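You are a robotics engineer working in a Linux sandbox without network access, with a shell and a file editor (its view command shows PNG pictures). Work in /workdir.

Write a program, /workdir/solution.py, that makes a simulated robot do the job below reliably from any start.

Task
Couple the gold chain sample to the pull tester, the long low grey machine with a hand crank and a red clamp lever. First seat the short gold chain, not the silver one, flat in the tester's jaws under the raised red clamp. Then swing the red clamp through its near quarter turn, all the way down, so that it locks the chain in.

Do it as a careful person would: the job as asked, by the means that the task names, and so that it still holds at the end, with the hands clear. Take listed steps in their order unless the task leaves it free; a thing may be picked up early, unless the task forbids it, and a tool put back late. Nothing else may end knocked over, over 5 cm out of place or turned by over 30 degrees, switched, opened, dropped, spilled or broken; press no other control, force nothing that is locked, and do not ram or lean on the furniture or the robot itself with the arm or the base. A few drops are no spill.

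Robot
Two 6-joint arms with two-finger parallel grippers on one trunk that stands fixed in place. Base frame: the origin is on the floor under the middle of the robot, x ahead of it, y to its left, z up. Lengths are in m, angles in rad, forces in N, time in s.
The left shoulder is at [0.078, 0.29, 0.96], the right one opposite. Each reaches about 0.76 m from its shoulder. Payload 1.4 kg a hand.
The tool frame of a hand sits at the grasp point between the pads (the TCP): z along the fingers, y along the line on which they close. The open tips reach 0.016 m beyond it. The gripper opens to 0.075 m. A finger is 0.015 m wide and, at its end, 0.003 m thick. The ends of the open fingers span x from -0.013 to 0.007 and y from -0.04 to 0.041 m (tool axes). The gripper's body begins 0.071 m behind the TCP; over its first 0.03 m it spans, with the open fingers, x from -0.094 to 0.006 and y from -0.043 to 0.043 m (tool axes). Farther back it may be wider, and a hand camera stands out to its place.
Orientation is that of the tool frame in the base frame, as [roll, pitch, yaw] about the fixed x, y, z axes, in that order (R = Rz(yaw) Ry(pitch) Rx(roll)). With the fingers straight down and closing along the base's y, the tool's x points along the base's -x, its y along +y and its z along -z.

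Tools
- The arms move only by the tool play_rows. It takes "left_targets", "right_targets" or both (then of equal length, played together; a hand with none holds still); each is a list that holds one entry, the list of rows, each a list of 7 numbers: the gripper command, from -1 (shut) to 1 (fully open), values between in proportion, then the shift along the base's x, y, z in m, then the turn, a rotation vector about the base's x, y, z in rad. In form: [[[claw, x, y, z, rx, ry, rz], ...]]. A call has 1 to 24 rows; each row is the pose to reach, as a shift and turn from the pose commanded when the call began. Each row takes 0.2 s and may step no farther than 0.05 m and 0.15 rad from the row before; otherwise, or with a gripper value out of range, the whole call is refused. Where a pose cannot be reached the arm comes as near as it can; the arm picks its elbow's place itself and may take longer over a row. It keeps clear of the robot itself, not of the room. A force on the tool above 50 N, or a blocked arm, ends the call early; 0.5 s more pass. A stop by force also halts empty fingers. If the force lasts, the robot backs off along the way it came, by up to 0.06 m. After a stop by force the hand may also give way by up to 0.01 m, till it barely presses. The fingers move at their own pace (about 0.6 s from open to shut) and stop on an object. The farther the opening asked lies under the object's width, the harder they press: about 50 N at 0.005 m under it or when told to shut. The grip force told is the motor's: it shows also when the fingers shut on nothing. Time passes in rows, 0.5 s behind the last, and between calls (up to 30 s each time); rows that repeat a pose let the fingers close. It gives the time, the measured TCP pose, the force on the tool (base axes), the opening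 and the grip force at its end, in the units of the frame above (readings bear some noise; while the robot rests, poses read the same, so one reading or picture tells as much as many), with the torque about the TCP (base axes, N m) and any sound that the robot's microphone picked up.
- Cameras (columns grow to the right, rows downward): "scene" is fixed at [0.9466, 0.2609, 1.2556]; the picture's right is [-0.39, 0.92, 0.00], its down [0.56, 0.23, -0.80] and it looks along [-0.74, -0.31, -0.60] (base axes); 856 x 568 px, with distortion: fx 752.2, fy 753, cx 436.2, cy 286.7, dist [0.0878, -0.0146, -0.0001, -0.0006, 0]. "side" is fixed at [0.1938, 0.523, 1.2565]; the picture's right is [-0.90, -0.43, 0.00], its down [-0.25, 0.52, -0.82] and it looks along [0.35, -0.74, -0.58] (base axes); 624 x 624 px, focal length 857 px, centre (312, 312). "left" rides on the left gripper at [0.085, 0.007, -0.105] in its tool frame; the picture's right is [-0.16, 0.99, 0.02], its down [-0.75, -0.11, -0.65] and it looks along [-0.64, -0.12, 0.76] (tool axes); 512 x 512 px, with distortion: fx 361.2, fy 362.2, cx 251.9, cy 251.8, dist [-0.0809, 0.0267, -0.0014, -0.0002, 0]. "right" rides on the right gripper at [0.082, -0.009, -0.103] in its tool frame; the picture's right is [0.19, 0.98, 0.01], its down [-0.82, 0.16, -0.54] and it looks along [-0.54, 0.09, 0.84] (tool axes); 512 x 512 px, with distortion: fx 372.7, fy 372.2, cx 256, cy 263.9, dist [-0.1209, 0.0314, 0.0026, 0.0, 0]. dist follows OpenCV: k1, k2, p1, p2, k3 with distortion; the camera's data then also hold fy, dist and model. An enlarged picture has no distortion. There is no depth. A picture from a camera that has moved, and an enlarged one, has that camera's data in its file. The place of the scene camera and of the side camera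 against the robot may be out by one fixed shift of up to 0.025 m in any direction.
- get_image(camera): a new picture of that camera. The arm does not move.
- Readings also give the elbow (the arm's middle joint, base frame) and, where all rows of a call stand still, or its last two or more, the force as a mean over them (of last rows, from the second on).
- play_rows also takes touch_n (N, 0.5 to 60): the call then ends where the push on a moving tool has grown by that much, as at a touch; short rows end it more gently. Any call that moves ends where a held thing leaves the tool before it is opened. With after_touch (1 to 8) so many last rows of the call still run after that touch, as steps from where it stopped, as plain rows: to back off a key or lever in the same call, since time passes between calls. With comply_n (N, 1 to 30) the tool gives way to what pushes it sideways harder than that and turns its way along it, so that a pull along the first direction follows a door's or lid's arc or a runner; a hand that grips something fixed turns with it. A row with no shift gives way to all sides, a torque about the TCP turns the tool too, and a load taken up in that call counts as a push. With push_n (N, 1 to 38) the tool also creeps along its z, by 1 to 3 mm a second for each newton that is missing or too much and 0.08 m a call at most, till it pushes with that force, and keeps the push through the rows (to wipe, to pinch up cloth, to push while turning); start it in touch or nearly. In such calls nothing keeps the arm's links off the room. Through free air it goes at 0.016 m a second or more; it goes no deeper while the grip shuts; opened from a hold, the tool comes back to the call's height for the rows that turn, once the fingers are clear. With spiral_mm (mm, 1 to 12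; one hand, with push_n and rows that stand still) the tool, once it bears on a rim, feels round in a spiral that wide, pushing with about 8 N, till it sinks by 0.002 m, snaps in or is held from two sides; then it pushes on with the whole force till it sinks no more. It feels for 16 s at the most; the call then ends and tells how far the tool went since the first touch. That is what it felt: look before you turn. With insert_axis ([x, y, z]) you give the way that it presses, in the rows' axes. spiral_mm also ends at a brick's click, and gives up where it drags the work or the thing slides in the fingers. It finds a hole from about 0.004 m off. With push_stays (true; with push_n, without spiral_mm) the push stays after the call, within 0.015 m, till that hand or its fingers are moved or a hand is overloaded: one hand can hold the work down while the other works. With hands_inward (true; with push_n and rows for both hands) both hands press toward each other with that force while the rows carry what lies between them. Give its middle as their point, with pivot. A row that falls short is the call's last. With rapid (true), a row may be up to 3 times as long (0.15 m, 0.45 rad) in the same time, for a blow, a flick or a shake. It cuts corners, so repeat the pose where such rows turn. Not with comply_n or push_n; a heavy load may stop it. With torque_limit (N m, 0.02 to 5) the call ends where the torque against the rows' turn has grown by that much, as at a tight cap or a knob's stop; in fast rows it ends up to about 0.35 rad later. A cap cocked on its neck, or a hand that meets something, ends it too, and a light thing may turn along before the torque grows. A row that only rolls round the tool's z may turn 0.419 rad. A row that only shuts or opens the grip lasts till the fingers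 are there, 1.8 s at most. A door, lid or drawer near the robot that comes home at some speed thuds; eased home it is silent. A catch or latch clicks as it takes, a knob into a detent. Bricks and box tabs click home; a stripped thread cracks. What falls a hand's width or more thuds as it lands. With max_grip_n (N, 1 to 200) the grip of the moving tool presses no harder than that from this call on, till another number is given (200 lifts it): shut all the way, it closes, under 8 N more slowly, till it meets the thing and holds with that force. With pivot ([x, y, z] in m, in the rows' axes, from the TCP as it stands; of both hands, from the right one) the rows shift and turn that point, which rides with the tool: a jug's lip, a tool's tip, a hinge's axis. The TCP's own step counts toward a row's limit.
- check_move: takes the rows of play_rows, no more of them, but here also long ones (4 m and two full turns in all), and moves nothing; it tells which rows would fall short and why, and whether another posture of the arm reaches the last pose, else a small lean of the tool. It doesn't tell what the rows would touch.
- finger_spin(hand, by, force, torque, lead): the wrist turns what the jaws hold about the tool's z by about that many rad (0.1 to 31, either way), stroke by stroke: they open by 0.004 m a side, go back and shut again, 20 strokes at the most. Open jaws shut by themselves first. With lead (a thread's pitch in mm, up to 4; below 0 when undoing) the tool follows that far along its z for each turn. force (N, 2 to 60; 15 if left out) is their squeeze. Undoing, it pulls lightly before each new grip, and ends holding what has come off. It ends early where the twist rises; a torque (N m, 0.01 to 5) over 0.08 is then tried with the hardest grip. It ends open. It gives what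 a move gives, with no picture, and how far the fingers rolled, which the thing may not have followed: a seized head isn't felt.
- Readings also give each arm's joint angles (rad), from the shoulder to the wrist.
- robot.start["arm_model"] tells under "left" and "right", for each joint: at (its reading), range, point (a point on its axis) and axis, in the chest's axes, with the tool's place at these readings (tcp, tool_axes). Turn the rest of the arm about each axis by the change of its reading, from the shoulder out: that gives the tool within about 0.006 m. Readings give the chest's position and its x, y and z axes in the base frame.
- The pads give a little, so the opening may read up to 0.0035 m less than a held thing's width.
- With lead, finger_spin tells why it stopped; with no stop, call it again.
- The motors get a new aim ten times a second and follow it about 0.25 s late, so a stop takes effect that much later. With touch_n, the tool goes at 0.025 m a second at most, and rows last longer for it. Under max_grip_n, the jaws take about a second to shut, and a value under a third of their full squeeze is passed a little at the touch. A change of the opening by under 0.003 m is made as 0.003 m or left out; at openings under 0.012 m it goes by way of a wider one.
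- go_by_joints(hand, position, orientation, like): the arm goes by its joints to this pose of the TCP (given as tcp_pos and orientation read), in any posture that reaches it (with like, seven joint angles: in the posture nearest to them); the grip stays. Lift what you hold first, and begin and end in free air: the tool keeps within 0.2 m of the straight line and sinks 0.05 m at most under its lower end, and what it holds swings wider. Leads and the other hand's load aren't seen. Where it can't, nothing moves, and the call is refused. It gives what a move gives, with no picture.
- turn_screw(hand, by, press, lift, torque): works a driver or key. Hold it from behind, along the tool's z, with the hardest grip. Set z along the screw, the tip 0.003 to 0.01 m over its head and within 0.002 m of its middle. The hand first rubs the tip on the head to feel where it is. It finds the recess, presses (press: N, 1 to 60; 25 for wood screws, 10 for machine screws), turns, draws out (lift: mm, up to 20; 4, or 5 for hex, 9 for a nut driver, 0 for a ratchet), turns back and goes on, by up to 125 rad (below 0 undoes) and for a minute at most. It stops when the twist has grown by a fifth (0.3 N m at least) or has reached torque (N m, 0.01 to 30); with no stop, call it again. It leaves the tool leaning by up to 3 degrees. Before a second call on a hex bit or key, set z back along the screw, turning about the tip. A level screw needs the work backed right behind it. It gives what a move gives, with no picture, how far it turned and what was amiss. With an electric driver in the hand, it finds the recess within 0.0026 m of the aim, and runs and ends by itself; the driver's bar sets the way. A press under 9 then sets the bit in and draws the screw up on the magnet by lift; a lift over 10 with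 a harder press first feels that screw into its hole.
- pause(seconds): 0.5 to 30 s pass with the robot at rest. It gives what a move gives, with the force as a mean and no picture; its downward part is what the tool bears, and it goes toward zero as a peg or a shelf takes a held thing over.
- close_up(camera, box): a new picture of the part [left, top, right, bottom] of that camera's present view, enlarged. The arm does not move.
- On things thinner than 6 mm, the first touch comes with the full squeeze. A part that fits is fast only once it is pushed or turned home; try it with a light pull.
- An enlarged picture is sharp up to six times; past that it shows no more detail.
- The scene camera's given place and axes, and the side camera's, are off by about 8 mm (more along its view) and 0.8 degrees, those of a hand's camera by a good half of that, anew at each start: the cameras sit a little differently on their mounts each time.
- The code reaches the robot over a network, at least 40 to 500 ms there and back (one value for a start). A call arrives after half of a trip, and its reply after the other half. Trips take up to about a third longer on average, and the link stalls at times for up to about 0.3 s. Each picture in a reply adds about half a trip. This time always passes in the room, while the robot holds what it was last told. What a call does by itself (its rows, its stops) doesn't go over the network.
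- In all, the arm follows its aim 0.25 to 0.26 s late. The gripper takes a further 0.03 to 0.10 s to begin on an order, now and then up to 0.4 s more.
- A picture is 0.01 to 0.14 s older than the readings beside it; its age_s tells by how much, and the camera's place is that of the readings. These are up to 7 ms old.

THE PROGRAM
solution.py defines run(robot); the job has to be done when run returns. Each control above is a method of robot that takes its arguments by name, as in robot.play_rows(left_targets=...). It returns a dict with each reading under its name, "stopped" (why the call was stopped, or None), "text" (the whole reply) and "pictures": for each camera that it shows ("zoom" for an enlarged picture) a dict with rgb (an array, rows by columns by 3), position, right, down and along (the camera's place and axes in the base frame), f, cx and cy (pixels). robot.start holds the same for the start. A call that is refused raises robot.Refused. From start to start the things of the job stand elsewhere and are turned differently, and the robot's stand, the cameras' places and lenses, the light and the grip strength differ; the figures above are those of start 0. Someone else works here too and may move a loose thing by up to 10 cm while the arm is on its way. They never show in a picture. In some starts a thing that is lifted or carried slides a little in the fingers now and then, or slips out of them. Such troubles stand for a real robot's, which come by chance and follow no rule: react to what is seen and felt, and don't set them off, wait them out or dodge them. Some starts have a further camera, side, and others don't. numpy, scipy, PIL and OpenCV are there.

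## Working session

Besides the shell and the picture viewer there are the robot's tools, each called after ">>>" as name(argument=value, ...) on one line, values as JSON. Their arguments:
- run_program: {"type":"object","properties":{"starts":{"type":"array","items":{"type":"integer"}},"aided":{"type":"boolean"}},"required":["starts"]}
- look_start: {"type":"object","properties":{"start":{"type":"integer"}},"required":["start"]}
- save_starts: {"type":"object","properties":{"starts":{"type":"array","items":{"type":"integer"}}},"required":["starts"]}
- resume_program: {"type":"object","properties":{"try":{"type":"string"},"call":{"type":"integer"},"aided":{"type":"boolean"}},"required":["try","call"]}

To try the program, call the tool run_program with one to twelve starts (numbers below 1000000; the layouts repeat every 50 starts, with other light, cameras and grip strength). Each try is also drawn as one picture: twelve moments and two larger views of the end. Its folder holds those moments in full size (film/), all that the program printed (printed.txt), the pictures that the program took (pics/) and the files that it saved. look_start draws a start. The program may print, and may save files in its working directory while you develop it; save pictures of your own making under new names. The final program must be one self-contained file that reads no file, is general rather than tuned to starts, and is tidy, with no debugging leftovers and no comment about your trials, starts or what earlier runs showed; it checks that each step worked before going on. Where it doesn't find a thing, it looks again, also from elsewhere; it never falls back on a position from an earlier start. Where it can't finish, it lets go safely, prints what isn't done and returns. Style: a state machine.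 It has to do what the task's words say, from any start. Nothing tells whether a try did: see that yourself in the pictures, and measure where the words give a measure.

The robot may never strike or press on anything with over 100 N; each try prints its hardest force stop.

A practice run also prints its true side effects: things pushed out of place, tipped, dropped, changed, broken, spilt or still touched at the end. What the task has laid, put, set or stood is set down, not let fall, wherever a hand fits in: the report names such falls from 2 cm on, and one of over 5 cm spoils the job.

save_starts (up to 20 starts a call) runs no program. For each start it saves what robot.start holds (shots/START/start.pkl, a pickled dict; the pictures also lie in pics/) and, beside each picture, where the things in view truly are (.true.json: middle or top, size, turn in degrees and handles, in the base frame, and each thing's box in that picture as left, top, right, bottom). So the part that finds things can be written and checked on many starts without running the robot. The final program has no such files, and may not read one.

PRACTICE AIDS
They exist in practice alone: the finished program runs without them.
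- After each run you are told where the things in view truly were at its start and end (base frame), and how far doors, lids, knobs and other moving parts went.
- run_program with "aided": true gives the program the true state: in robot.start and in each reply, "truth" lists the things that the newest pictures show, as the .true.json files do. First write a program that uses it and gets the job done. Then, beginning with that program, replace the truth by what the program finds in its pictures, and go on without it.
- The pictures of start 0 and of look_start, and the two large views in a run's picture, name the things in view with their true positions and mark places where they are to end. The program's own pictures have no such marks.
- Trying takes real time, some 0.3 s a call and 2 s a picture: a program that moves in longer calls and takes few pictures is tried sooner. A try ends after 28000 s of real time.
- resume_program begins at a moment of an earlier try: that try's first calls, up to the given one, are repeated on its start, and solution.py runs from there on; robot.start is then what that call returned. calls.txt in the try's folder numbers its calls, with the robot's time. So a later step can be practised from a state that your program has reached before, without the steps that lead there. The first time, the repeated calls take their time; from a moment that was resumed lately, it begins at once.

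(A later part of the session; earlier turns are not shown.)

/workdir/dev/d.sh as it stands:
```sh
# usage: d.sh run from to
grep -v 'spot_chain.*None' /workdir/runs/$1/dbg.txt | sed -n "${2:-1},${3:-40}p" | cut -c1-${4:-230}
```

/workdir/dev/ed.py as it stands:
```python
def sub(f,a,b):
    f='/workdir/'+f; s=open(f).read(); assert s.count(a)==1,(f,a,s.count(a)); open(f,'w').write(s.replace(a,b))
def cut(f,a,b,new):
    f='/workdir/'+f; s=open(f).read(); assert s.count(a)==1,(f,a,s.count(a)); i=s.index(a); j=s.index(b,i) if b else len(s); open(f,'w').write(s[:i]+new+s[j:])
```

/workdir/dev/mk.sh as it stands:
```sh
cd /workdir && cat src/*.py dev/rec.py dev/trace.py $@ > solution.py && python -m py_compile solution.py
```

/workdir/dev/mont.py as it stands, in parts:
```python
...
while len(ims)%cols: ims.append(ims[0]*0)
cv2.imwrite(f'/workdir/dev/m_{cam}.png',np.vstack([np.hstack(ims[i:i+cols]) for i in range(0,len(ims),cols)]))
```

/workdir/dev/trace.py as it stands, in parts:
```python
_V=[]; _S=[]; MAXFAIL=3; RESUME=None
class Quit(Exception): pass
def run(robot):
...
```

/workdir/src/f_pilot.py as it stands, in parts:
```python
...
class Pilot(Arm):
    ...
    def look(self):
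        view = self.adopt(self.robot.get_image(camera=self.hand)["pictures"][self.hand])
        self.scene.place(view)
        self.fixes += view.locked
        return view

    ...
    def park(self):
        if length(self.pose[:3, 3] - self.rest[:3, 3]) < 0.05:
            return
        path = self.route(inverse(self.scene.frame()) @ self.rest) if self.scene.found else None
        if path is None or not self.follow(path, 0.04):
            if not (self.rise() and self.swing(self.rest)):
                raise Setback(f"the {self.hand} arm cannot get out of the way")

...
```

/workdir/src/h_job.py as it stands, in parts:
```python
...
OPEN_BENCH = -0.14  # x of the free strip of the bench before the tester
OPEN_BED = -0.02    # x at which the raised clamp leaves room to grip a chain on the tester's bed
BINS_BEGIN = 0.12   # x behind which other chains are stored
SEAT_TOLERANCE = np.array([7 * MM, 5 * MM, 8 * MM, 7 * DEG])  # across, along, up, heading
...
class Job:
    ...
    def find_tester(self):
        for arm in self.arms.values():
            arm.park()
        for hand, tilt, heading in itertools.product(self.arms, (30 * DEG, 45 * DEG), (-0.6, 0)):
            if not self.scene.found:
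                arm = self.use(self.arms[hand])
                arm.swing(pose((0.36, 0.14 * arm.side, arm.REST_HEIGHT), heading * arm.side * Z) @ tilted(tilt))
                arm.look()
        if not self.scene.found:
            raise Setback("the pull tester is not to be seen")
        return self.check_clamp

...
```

>>> run_program(starts=[0,1,3,18,39,81,80,59], aided=true)

```text
start 0: the program ran to its end; ended at 102 s after 64 calls; force stops 0; side effects: none; picture: runs/027_start0/film.png
truly, at the start (base frame, m): chain test length middle [0.479, 0.109, 0.655], turned 18.0 degrees; pull tester jaws top [0.609, 0.021, 0.696], turned -87.0 degrees; pull tester clamp middle [0.638, 0.022, 0.765], turned to 80.0 degrees (shut 0.0, open 80.0); pull tester crank middle [0.622, -0.183, 0.705], turned to 0.0 degrees (shut 0.0, open 360.0); pull tester power switch middle [0.616, 0.102, 0.743], turned to -0.0 degrees (shut 0.0, open 24.0)
truly, at the end (base frame, m): chain test length middle [0.609, 0.021, 0.699], turned -88.0 degrees; pull tester jaws top [0.609, 0.021, 0.696], turned -87.0 degrees; pull tester clamp middle [0.59, 0.02, 0.714], turned to 0.2 degrees (shut 0.0, open 80.0)
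truly, parts that move: pull tester clamp turns from 0 (shut) to 80 (open) degrees: 80 at the start, 0.2 to 80 on the way, 0.2 at the end; pull tester crank turns from 0 (shut) to 360 (open) degrees: 0 at the start, 0 to 0 on the way, 0 at the end; pull tester power switch turns from 0 (shut) to 24 (open) degrees: -0 at the start, -0 to -0 on the way, -0 at the end
Done: the gold chain lies in the jaws and the red clamp is down on it.

start 1: the program crashed; ended at 65 s after 42 calls; force stops 0; side effects: none; picture: runs/027_start1/film.png
truly, at the start (base frame, m): chain test length middle [0.41, 0.115, 0.811], turned 154.0 degrees; pull tester jaws top [0.586, -0.045, 0.86], turned -90.0 degrees; pull tester clamp middle [0.617, -0.045, 0.935], turned to 80.0 degrees (shut 0.0, open 80.0); chain test length middle [0.461, 0.265, 0.811], turned -90.0 degrees; pull tester crank middle [0.59, -0.266, 0.872], turned to 0.0 degrees (shut 0.0, open 360.0); magnifying glass middle [0.602, 0.441, 0.817], turned -43.0 degrees; green pass tub middle [0.54, -0.542, 0.837], turned -46.0 degrees; pull tester power switch middle [0.598, 0.043, 0.915], turned to -0.0 degrees (shut 0.0, open 24.0); nickel tester power switch middle [0.532, 0.713, 0.904], turned to -0.0 degrees (shut 0.0, open 24.0); velvet cloth middle [0.801, 0.173, 0.808], its own corners [[0.699, 0.294, 0.811], [0.707, 0.05, 0.808], [0.895, 0.054, 0.809], [0.886, 0.298, 0.808]], 100% lying open; bead hank middle [0.828, -0.411, 0.857], turned -14.0 degrees; bead hank middle [0.837, -0.238, 0.857], turned 3.0 degrees
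truly, at the end (base frame, m): chain test length middle [0.584, -0.043, 0.863], turned 89.0 degrees; pull tester jaws top [0.586, -0.045, 0.86], turned -90.0 degrees; pull tester clamp middle [0.617, -0.045, 0.935], turned to 80.0 degrees (shut 0.0, open 80.0); pull tester power switch middle [0.598, 0.043, 0.915], turned to -0.0 degrees (shut 0.0, open 24.0); pull tester crank middle [0.59, -0.266, 0.872], turned to 0.0 degrees (shut 0.0, open 360.0); chain test length middle [0.461, 0.265, 0.811], turned -90.0 degrees; bead hank middle [0.814, -0.067, 0.857], turned -3.0 degrees; open parts bin middle [0.822, -0.068, 0.851], turned -93.0 degrees; bead hank middle [0.834, -0.068, 0.827], turned -1.0 degrees; velvet cloth middle [0.801, 0.173, 0.808], its own corners [[0.699, 0.294, 0.811], [0.707, 0.05, 0.808], [0.895, 0.054, 0.809], [0.886, 0.298, 0.808]], 100% lying open; green pass tub middle [0.54, -0.542, 0.837], turned -46.0 degrees; bead hank middle [0.837, -0.238, 0.857], turned 3.0 degrees
truly, parts that move: pull tester clamp turns from 0 (shut) to 80 (open) degrees: 80 at the start, 80 to 80 on the way, 80 at the end; pull tester crank turns from 0 (shut) to 360 (open) degrees: 0 at the start, 0 to 0 on the way, 0 at the end; pull tester power switch turns from 0 (shut) to 24 (open) degrees: -0 at the start, -0 to -0 on the way, -0 at the end; nickel tester power switch turns from 0 (shut) to 24 (open) degrees: -0 at the start, -0 to -0 on the way, -0 at the end
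Traceback (most recent call last):
  File "solution.py", line 1523, in run
    try: job.run()
         ~~~~~~~^^
  File "solution.py", line 1535, in run9
    return _run9(self)
  File "solution.py", line 1129, in run
    state = state()
  File "solution.py", line 1483, in g
    try: r=f(self,*a,**k)
           ~^^^^^^^^^^^^^
  File "solution.py", line 1264, in reach_handle
    self.calibrated(arm).travel(self.on_handle(HANDLE_GAP), 0)
    ~~~~~~~~~~~~~~~^^^^^
  File "solution.py", line 1320, in calibrated
    self.view_of(point, distance, [arm])
    ~~~~~~~~~~~~^^^^^^^^^^^^^^^^^^^^^^^^
  File "solution.py", line 1330, in view_of
    for tool in arm.viewpoints(point, distance)[:5]:
                ~~~~~~~~~~~~~~^^^^^^^^^^^^^^^^^
  File "solution.py", line 950, in viewpoints
    sight = carry(self.mount, np.outer(farther * distance, unit(np.array([0, -0.3, 1]))))
  File "solution.py", line 47, in carry
    origin = frame[..., :3, 3] if points.ndim == 1 else frame[..., None, :3, 3]
                                                        ~~~~~^^^^^^^^^^^^^^^^^^
TypeError: 'NoneType' object is not subscriptable

start 3: the program crashed; ended at 21 s after 11 calls; force stops 0; side effects: none; picture: runs/027_start3/film.png
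truly, at the start (base frame, m): chain test length middle [0.453, -0.141, 0.656], turned 148.0 degrees; pull tester jaws top [0.581, 0.0, 0.698], turned -87.0 degrees; pull tester clamp middle [0.61, 0.002, 0.766], turned to 80.0 degrees (shut 0.0, open 80.0); pull tester crank middle [0.594, -0.203, 0.707], turned to 0.0 degrees (shut 0.0, open 360.0); pull tester power switch middle [0.589, 0.082, 0.745], turned to -0.0 degrees (shut 0.0, open 24.0); chain test length middle [0.455, 0.255, 0.656], turned -87.0 degrees; green pass tub middle [0.53, -0.404, 0.676], turned -81.0 degrees
truly, at the end (base frame, m): chain test length middle [0.453, -0.141, 0.656], turned 148.0 degrees; pull tester jaws top [0.581, 0.0, 0.698], turned -87.0 degrees; pull tester clamp middle [0.61, 0.002, 0.766], turned to 80.0 degrees (shut 0.0, open 80.0); pull tester power switch middle [0.589, 0.082, 0.745], turned to -0.0 degrees (shut 0.0, open 24.0); chain test length middle [0.455, 0.255, 0.656], turned -87.0 degrees; pull tester crank middle [0.594, -0.203, 0.707], turned to 0.0 degrees (shut 0.0, open 360.0); magnifying glass middle [0.646, 0.417, 0.661], turned -60.0 degrees; velvet cloth middle [0.774, 0.191, 0.654], its own corners [[0.675, 0.299, 0.657], [0.692, 0.074, 0.654], [0.865, 0.085, 0.655], [0.847, 0.311, 0.654]], 100% lying open
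truly, parts that move: pull tester clamp turns from 0 (shut) to 80 (open) degrees: 80 at the start, 80 to 80 on the way, 80 at the end; pull tester crank turns from 0 (shut) to 360 (open) degrees: 0 at the start, 0 to 0 on the way, 0 at the end; pull tester power switch turns from 0 (shut) to 24 (open) degrees: -0 at the start, -0 to -0 on the way, -0 at the end
Traceback (most recent call last):
  File "solution.py", line 1523, in run
    try: job.run()
         ~~~~~~~^^
  File "solution.py", line 1535, in run9
    return _run9(self)
  File "solution.py", line 1129, in run
    state = state()
  File "solution.py", line 1483, in g
    try: r=f(self,*a,**k)
           ~^^^^^^^^^^^^^
  File "solution.py", line 1174, in find_chain
    view = self.view_of(self.chain[:3, 3], 0.24)
  File "solution.py", line 1330, in view_of
    for tool in arm.viewpoints(point, distance)[:5]:
                ~~~~~~~~~~~~~~^^^^^^^^^^^^^^^^^
  File "solution.py", line 950, in viewpoints
    sight = carry(self.mount, np.outer(farther * distance, unit(np.array([0, -0.3, 1]))))
  File "solution.py", line 47, in carry
    origin = frame[..., :3, 3] if points.ndim == 1 else frame[..., None, :3, 3]
                                                        ~~~~~^^^^^^^^^^^^^^^^^^
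TypeError: 'NoneType' object is not subscriptable

start 18: the program crashed; ended at 11 s after 6 calls; force stops 0; side effects: none; picture: runs/027_start18/film.png
truly, at the start (base frame, m): chain test length middle [0.461, 0.196, 0.786], turned 97.0 degrees; pull tester jaws top [0.688, -0.137, 0.832], turned -88.0 degrees; pull tester clamp middle [0.72, -0.136, 0.907], turned to 80.0 degrees (shut 0.0, open 80.0); chain test length middle [0.541, 0.417, 0.786], turned -88.0 degrees; green pass tub middle [0.59, -0.55, 0.807], turned -84.0 degrees; nickel tester power switch middle [0.625, 0.572, 0.88], turned to -0.0 degrees (shut 0.0, open 24.0); pull tester power switch middle [0.699, -0.049, 0.885], turned to -0.0 degrees (shut 0.0, open 24.0); nickel tester test button middle [0.628, 0.624, 0.884], slid to -0.0 (shut 0.0, open 0.004); magnifying glass middle [0.791, 0.332, 0.792], turned -67.0 degrees
truly, at the end (base frame, m): chain test length middle [0.461, 0.196, 0.786], turned 97.0 degrees; pull tester jaws top [0.688, -0.137, 0.832], turned -88.0 degrees; pull tester clamp middle [0.72, -0.136, 0.907], turned to 80.0 degrees (shut 0.0, open 80.0)
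truly, parts that move: pull tester clamp turns from 0 (shut) to 80 (open) degrees: 80 at the start, 80 to 80 on the way, 80 at the end; nickel tester power switch turns from 0 (shut) to 24 (open) degrees: -0 at the start, -0 to -0 on the way, -0 at the end; pull tester power switch turns from 0 (shut) to 24 (open) degrees: -0 at the start, -0 to -0 on the way, -0 at the end; nickel tester test button slides from 0 (shut) to 4 (open) mm: -0 at the start, -0 to -0 on the way, -0 at the end
Traceback (most recent call last):
  File "solution.py", line 1523, in run
    try: job.run()
         ~~~~~~~^^
  File "solution.py", line 1535, in run9
    return _run9(self)
  File "solution.py", line 1129, in run
    state = state()
  File "solution.py", line 1483, in g
    try: r=f(self,*a,**k)
           ~^^^^^^^^^^^^^
  File "solution.py", line 1152, in check_clamp
    view = self.view_of(np.zeros(3), distance, [arm])
  File "solution.py", line 1330, in view_of
    for tool in arm.viewpoints(point, distance)[:5]:
                ~~~~~~~~~~~~~~^^^^^^^^^^^^^^^^^
  File "solution.py", line 950, in viewpoints
    sight = carry(self.mount, np.outer(farther * distance, unit(np.array([0, -0.3, 1]))))
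  File "solution.py", line 47, in carry
    origin = frame[..., :3, 3] if points.ndim == 1 else frame[..., None, :3, 3]
                                                        ~~~~~^^^^^^^^^^^^^^^^^^
TypeError: 'NoneType' object is not subscriptable

start 39: the program crashed; ended at 85 s after 47 calls; force stops 0; side effects: none; picture: runs/027_start39/film.png
truly, at the start (base frame, m): chain test length middle [0.345, 0.179, 0.725], turned -107.0 degrees; pull tester jaws top [0.538, 0.02, 0.772], turned -85.0 degrees; pull tester clamp middle [0.568, 0.023, 0.843], turned to 80.0 degrees (shut 0.0, open 80.0); pull tester crank middle [0.558, -0.186, 0.784], turned to 0.0 degrees (shut 0.0, open 360.0); pull tester power switch middle [0.544, 0.104, 0.824], turned to -0.0 degrees (shut 0.0, open 24.0); green pass tub middle [0.485, -0.391, 0.746], turned -58.0 degrees
truly, at the end (base frame, m): chain test length middle [0.542, 0.019, 0.775], turned 94.0 degrees; pull tester jaws top [0.538, 0.02, 0.772], turned -85.0 degrees; pull tester clamp middle [0.568, 0.023, 0.843], turned to 80.0 degrees (shut 0.0, open 80.0); pull tester power switch middle [0.544, 0.104, 0.824], turned to -0.0 degrees (shut 0.0, open 24.0); pull tester crank middle [0.558, -0.186, 0.784], turned to 0.0 degrees (shut 0.0, open 360.0); bead hank middle [0.774, 0.032, 0.767], turned -11.0 degrees; open parts bin middle [0.783, 0.03, 0.758], turned -101.0 degrees; bead hank middle [0.794, 0.028, 0.739], turned -9.0 degrees; velvet cloth middle [0.732, 0.226, 0.723], its own corners [[0.628, 0.333, 0.726], [0.653, 0.104, 0.723], [0.829, 0.121, 0.724], [0.804, 0.349, 0.723]], 100% lying open; bead hank middle [0.793, -0.132, 0.767], turned 7.0 degrees; open parts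 bin middle [0.801, -0.132, 0.758], turned -87.0 degrees; bead hank middle [0.813, -0.131, 0.739], turned 6.0 degrees; green pass tub middle [0.485, -0.391, 0.746], turned -58.0 degrees
truly, parts that move: pull tester clamp turns from 0 (shut) to 80 (open) degrees: 80 at the start, 80 to 80 on the way, 80 at the end; pull tester crank turns from 0 (shut) to 360 (open) degrees: 0 at the start, 0 to 0 on the way, 0 at the end; pull tester power switch turns from 0 (shut) to 24 (open) degrees: -0 at the start, -0 to -0 on the way, -0 at the end; nickel tester power switch turns from 0 (shut) to 24 (open) degrees: -0 at the start, -0 to -0 on the way, -0 at the end
Traceback (most recent call last):
  File "solution.py", line 1523, in run
    try: job.run()
         ~~~~~~~^^
  File "solution.py", line 1535, in run9
    return _run9(self)
  File "solution.py", line 1129, in run
    state = state()
  File "solution.py", line 1483, in g
    try: r=f(self,*a,**k)
           ~^^^^^^^^^^^^^
  File "solution.py", line 1264, in reach_handle
    self.calibrated(arm).travel(self.on_handle(HANDLE_GAP), 0)
    ~~~~~~~~~~~~~~~^^^^^
  File "solution.py", line 1320, in calibrated
    self.view_of(point, distance, [arm])
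    ~~~~~~~~~~~~^^^^^^^^^^^^^^^^^^^^^^^^
  File "solution.py", line 1330, in view_of
    for tool in arm.viewpoints(point, distance)[:5]:
                ~~~~~~~~~~~~~~^^^^^^^^^^^^^^^^^
  File "solution.py", line 950, in viewpoints
    sight = carry(self.mount, np.outer(farther * distance, unit(np.array([0, -0.3, 1]))))
  File "solution.py", line 47, in carry
    origin = frame[..., :3, 3] if points.ndim == 1 else frame[..., None, :3, 3]
                                                        ~~~~~^^^^^^^^^^^^^^^^^^
TypeError: 'NoneType' object is not subscriptable

start 81: the program crashed; ended at 15 s after 10 calls; force stops 0; side effects: none; picture: runs/027_start81/film.png
truly, at the start (base frame, m): chain test length middle [0.459, -0.158, 0.793], turned 103.0 degrees; pull tester jaws top [0.59, -0.067, 0.842], turned -96.0 degrees; pull tester clamp middle [0.622, -0.071, 0.918], turned to 80.0 degrees (shut 0.0, open 80.0); chain test length middle [0.491, 0.194, 0.793], turned -96.0 degrees; pull tester crank middle [0.571, -0.289, 0.854], turned to 0.0 degrees (shut 0.0, open 360.0); green pass tub middle [0.435, -0.508, 0.815], turned -88.0 degrees; magnifying glass middle [0.646, 0.38, 0.799], turned -75.0 degrees; pull tester power switch middle [0.612, 0.02, 0.897], turned to -0.0 degrees (shut 0.0, open 24.0); nickel tester power switch middle [0.615, 0.651, 0.888], turned to -0.0 degrees (shut 0.0, open 24.0); bead hank middle [0.795, -0.429, 0.834], turned -11.0 degrees; red reject tub middle [0.411, -0.734, 0.815], turned -98.0 degrees; open parts bin middle [0.803, -0.43, 0.828], turned -99.0 degrees; bead hank middle [0.838, -0.282, 0.834], turned -4.0 degrees; bead hank middle [0.816, -0.433, 0.807], turned -8.0 degrees
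truly, at the end (base frame, m): chain test length middle [0.459, -0.158, 0.793], turned 103.0 degrees; pull tester jaws top [0.59, -0.067, 0.842], turned -96.0 degrees; pull tester clamp middle [0.622, -0.071, 0.918], turned to 80.0 degrees (shut 0.0, open 80.0); pull tester power switch middle [0.612, 0.02, 0.897], turned to -0.0 degrees (shut 0.0, open 24.0); chain test length middle [0.491, 0.194, 0.793], turned -96.0 degrees; green pass tub middle [0.435, -0.508, 0.815], turned -88.0 degrees; pull tester crank middle [0.571, -0.289, 0.854], turned to 0.0 degrees (shut 0.0, open 360.0); magnifying glass middle [0.646, 0.38, 0.799], turned -75.0 degrees
truly, parts that move: pull tester clamp turns from 0 (shut) to 80 (open) degrees: 80 at the start, 80 to 80 on the way, 80 at the end; pull tester crank turns from 0 (shut) to 360 (open) degrees: 0 at the start, 0 to 0 on the way, 0 at the end; pull tester power switch turns from 0 (shut) to 24 (open) degrees: -0 at the start, -0 to -0 on the way, -0 at the end; nickel tester power switch turns from 0 (shut) to 24 (open) degrees: -0 at the start, -0 to -0 on the way, -0 at the end
Traceback (most recent call last):
  File "solution.py", line 1523, in run
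    try: job.run()
         ~~~~~~~^^
  File "solution.py", line 1535, in run9
    return _run9(self)
  File "solution.py", line 1129, in run
    state = state()
  File "solution.py", line 1483, in g
    try: r=f(self,*a,**k)
           ~^^^^^^^^^^^^^
  File "solution.py", line 1174, in find_chain
    view = self.view_of(self.chain[:3, 3], 0.24)
  File "solution.py", line 1330, in view_of
    for tool in arm.viewpoints(point, distance)[:5]:
                ~~~~~~~~~~~~~~^^^^^^^^^^^^^^^^^
  File "solution.py", line 950, in viewpoints
    sight = carry(self.mount, np.outer(farther * distance, unit(np.array([0, -0.3, 1]))))
  File "solution.py", line 47, in carry
    origin = frame[..., :3, 3] if points.ndim == 1 else frame[..., None, :3, 3]
                                                        ~~~~~^^^^^^^^^^^^^^^^^^
TypeError: 'NoneType' object is not subscriptable

start 80: the program crashed; ended at 11 s after 6 calls; force stops 0; side effects: none; picture: runs/027_start80/film.png
truly, at the start (base frame, m): chain test length middle [0.289, 0.179, 0.785], turned -18.0 degrees; pull tester jaws top [0.47, -0.196, 0.832], turned -94.0 degrees; pull tester clamp middle [0.502, -0.198, 0.909], turned to 80.0 degrees (shut 0.0, open 80.0); chain test length middle [0.382, 0.407, 0.785], turned -94.0 degrees; magnifying glass middle [0.56, 0.284, 0.791], turned -71.0 degrees; nickel tester power switch middle [0.482, 0.533, 0.881], turned to -0.0 degrees (shut 0.0, open 24.0); pull tester power switch middle [0.49, -0.108, 0.886], turned to -0.0 degrees (shut 0.0, open 24.0); nickel tester test button middle [0.491, 0.585, 0.885], slid to -0.0 (shut 0.0, open 0.004); green pass tub middle [0.374, -0.666, 0.806], turned -52.0 degrees; nickel tester middle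 [0.622, 0.638, 0.85], turned -94.0 degrees; nickel tester lid middle [0.665, 0.635, 0.972], turned to -0.0 degrees (shut 0.0, open 85.0); bead hank middle [0.729, -0.406, 0.825], turned -2.0 degrees; bead hank middle [0.746, -0.255, 0.825], turned -14.0 degrees
truly, at the end (base frame, m): chain test length middle [0.289, 0.179, 0.785], turned -18.0 degrees; pull tester jaws top [0.47, -0.196, 0.832], turned -94.0 degrees; pull tester clamp middle [0.502, -0.198, 0.909], turned to 80.0 degrees (shut 0.0, open 80.0); pull tester crank middle [0.456, -0.42, 0.843], turned to 0.0 degrees (shut 0.0, open 360.0); pull tester power switch middle [0.49, -0.108, 0.886], turned to -0.0 degrees (shut 0.0, open 24.0); magnifying glass middle [0.56, 0.284, 0.791], turned -71.0 degrees; green pass tub middle [0.374, -0.666, 0.806], turned -52.0 degrees; chain test length middle [0.382, 0.407, 0.785], turned -94.0 degrees
truly, parts that move: pull tester clamp turns from 0 (shut) to 80 (open) degrees: 80 at the start, 80 to 80 on the way, 80 at the end; nickel tester power switch turns from 0 (shut) to 24 (open) degrees: -0 at the start, -0 to -0 on the way, -0 at the end; pull tester power switch turns from 0 (shut) to 24 (open) degrees: -0 at the start, -0 to -0 on the way, -0 at the end; nickel tester test button slides from 0 (shut) to 4 (open) mm: -0 at the start, -0 to -0 on the way, -0 at the end; nickel tester lid turns from 0 (shut) to 85 (open) degrees: -0 at the start, -0 to -0 on the way, -0 at the end; pull tester crank turns from 0 (shut) to 360 (open) degrees: 0 at the start, 0 to 0 on the way, 0 at the end
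Traceback (most recent call last):
  File "solution.py", line 1523, in run
    try: job.run()
         ~~~~~~~^^
  File "solution.py", line 1535, in run9
    return _run9(self)
  File "solution.py", line 1129, in run
    state = state()
  File "solution.py", line 1483, in g
    try: r=f(self,*a,**k)
           ~^^^^^^^^^^^^^
  File "solution.py", line 1152, in check_clamp
    view = self.view_of(np.zeros(3), distance, [arm])
  File "solution.py", line 1330, in view_of
    for tool in arm.viewpoints(point, distance)[:5]:
                ~~~~~~~~~~~~~~^^^^^^^^^^^^^^^^^
  File "solution.py", line 950, in viewpoints
    sight = carry(self.mount, np.outer(farther * distance, unit(np.array([0, -0.3, 1]))))
  File "solution.py", line 47, in carry
    origin = frame[..., :3, 3] if points.ndim == 1 else frame[..., None, :3, 3]
                                                        ~~~~~^^^^^^^^^^^^^^^^^^
TypeError: 'NoneType' object is not subscriptable

start 59: the program crashed; ended at 19 s after 13 calls; force stops 0; side effects: none; picture: runs/027_start59/film.png
truly, at the start (base frame, m): chain test length middle [0.427, 0.036, 0.876], turned 65.0 degrees; pull tester jaws top [0.573, -0.058, 0.928], turned -94.0 degrees; pull tester clamp middle [0.606, -0.06, 1.007], turned to 80.0 degrees (shut 0.0, open 80.0); green pass tub middle [0.422, -0.466, 0.901], turned -85.0 degrees; chain test length middle [0.53, 0.367, 0.876], turned -94.0 degrees; pull tester crank middle [0.559, -0.287, 0.942], turned to 0.0 degrees (shut 0.0, open 360.0); pull tester power switch middle [0.593, 0.033, 0.987], turned to -0.0 degrees (shut 0.0, open 24.0); red reject tub middle [0.407, -0.798, 0.901], turned -112.0 degrees; magnifying glass middle [0.709, 0.415, 0.883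], turned -88.0 degrees
truly, at the end (base frame, m): chain test length middle [0.427, 0.036, 0.876], turned 65.0 degrees; pull tester jaws top [0.573, -0.058, 0.928], turned -94.0 degrees; pull tester clamp middle [0.606, -0.06, 1.007], turned to 80.0 degrees (shut 0.0, open 80.0); pull tester power switch middle [0.593, 0.033, 0.987], turned to -0.0 degrees (shut 0.0, open 24.0); green pass tub middle [0.422, -0.466, 0.901], turned -85.0 degrees; pull tester crank middle [0.559, -0.287, 0.942], turned to 0.0 degrees (shut 0.0, open 360.0); chain test length middle [0.53, 0.367, 0.876], turned -94.0 degrees
truly, parts that move: pull tester clamp turns from 0 (shut) to 80 (open) degrees: 80 at the start, 80 to 80 on the way, 80 at the end; pull tester crank turns from 0 (shut) to 360 (open) degrees: 0 at the start, 0 to 0 on the way, 0 at the end; pull tester power switch turns from 0 (shut) to 24 (open) degrees: -0 at the start, -0 to -0 on the way, -0 at the end
Traceback (most recent call last):
  File "solution.py", line 1523, in run
    try: job.run()
         ~~~~~~~^^
  File "solution.py", line 1535, in run9
    return _run9(self)
  File "solution.py", line 1129, in run
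    state = state()
  File "solution.py", line 1483, in g
    try: r=f(self,*a,**k)
           ~^^^^^^^^^^^^^
  File "solution.py", line 1192, in reach_chain
    arm, hold = self.calibrated(self.plan.arm), self.plan.hold
                ~~~~~~~~~~~~~~~^^^^^^^^^^^^^^^
  File "solution.py", line 1320, in calibrated
    self.view_of(point, distance, [arm])
    ~~~~~~~~~~~~^^^^^^^^^^^^^^^^^^^^^^^^
  File "solution.py", line 1330, in view_of
    for tool in arm.viewpoints(point, distance)[:5]:
                ~~~~~~~~~~~~~~^^^^^^^^^^^^^^^^^
  File "solution.py", line 950, in viewpoints
    sight = carry(self.mount, np.outer(farther * distance, unit(np.array([0, -0.3, 1]))))
  File "solution.py", line 47, in carry
    origin = frame[..., :3, 3] if points.ndim == 1 else frame[..., None, :3, 3]
                                                        ~~~~~^^^^^^^^^^^^^^^^^^
TypeError: 'NoneType' object is not subscriptable
```

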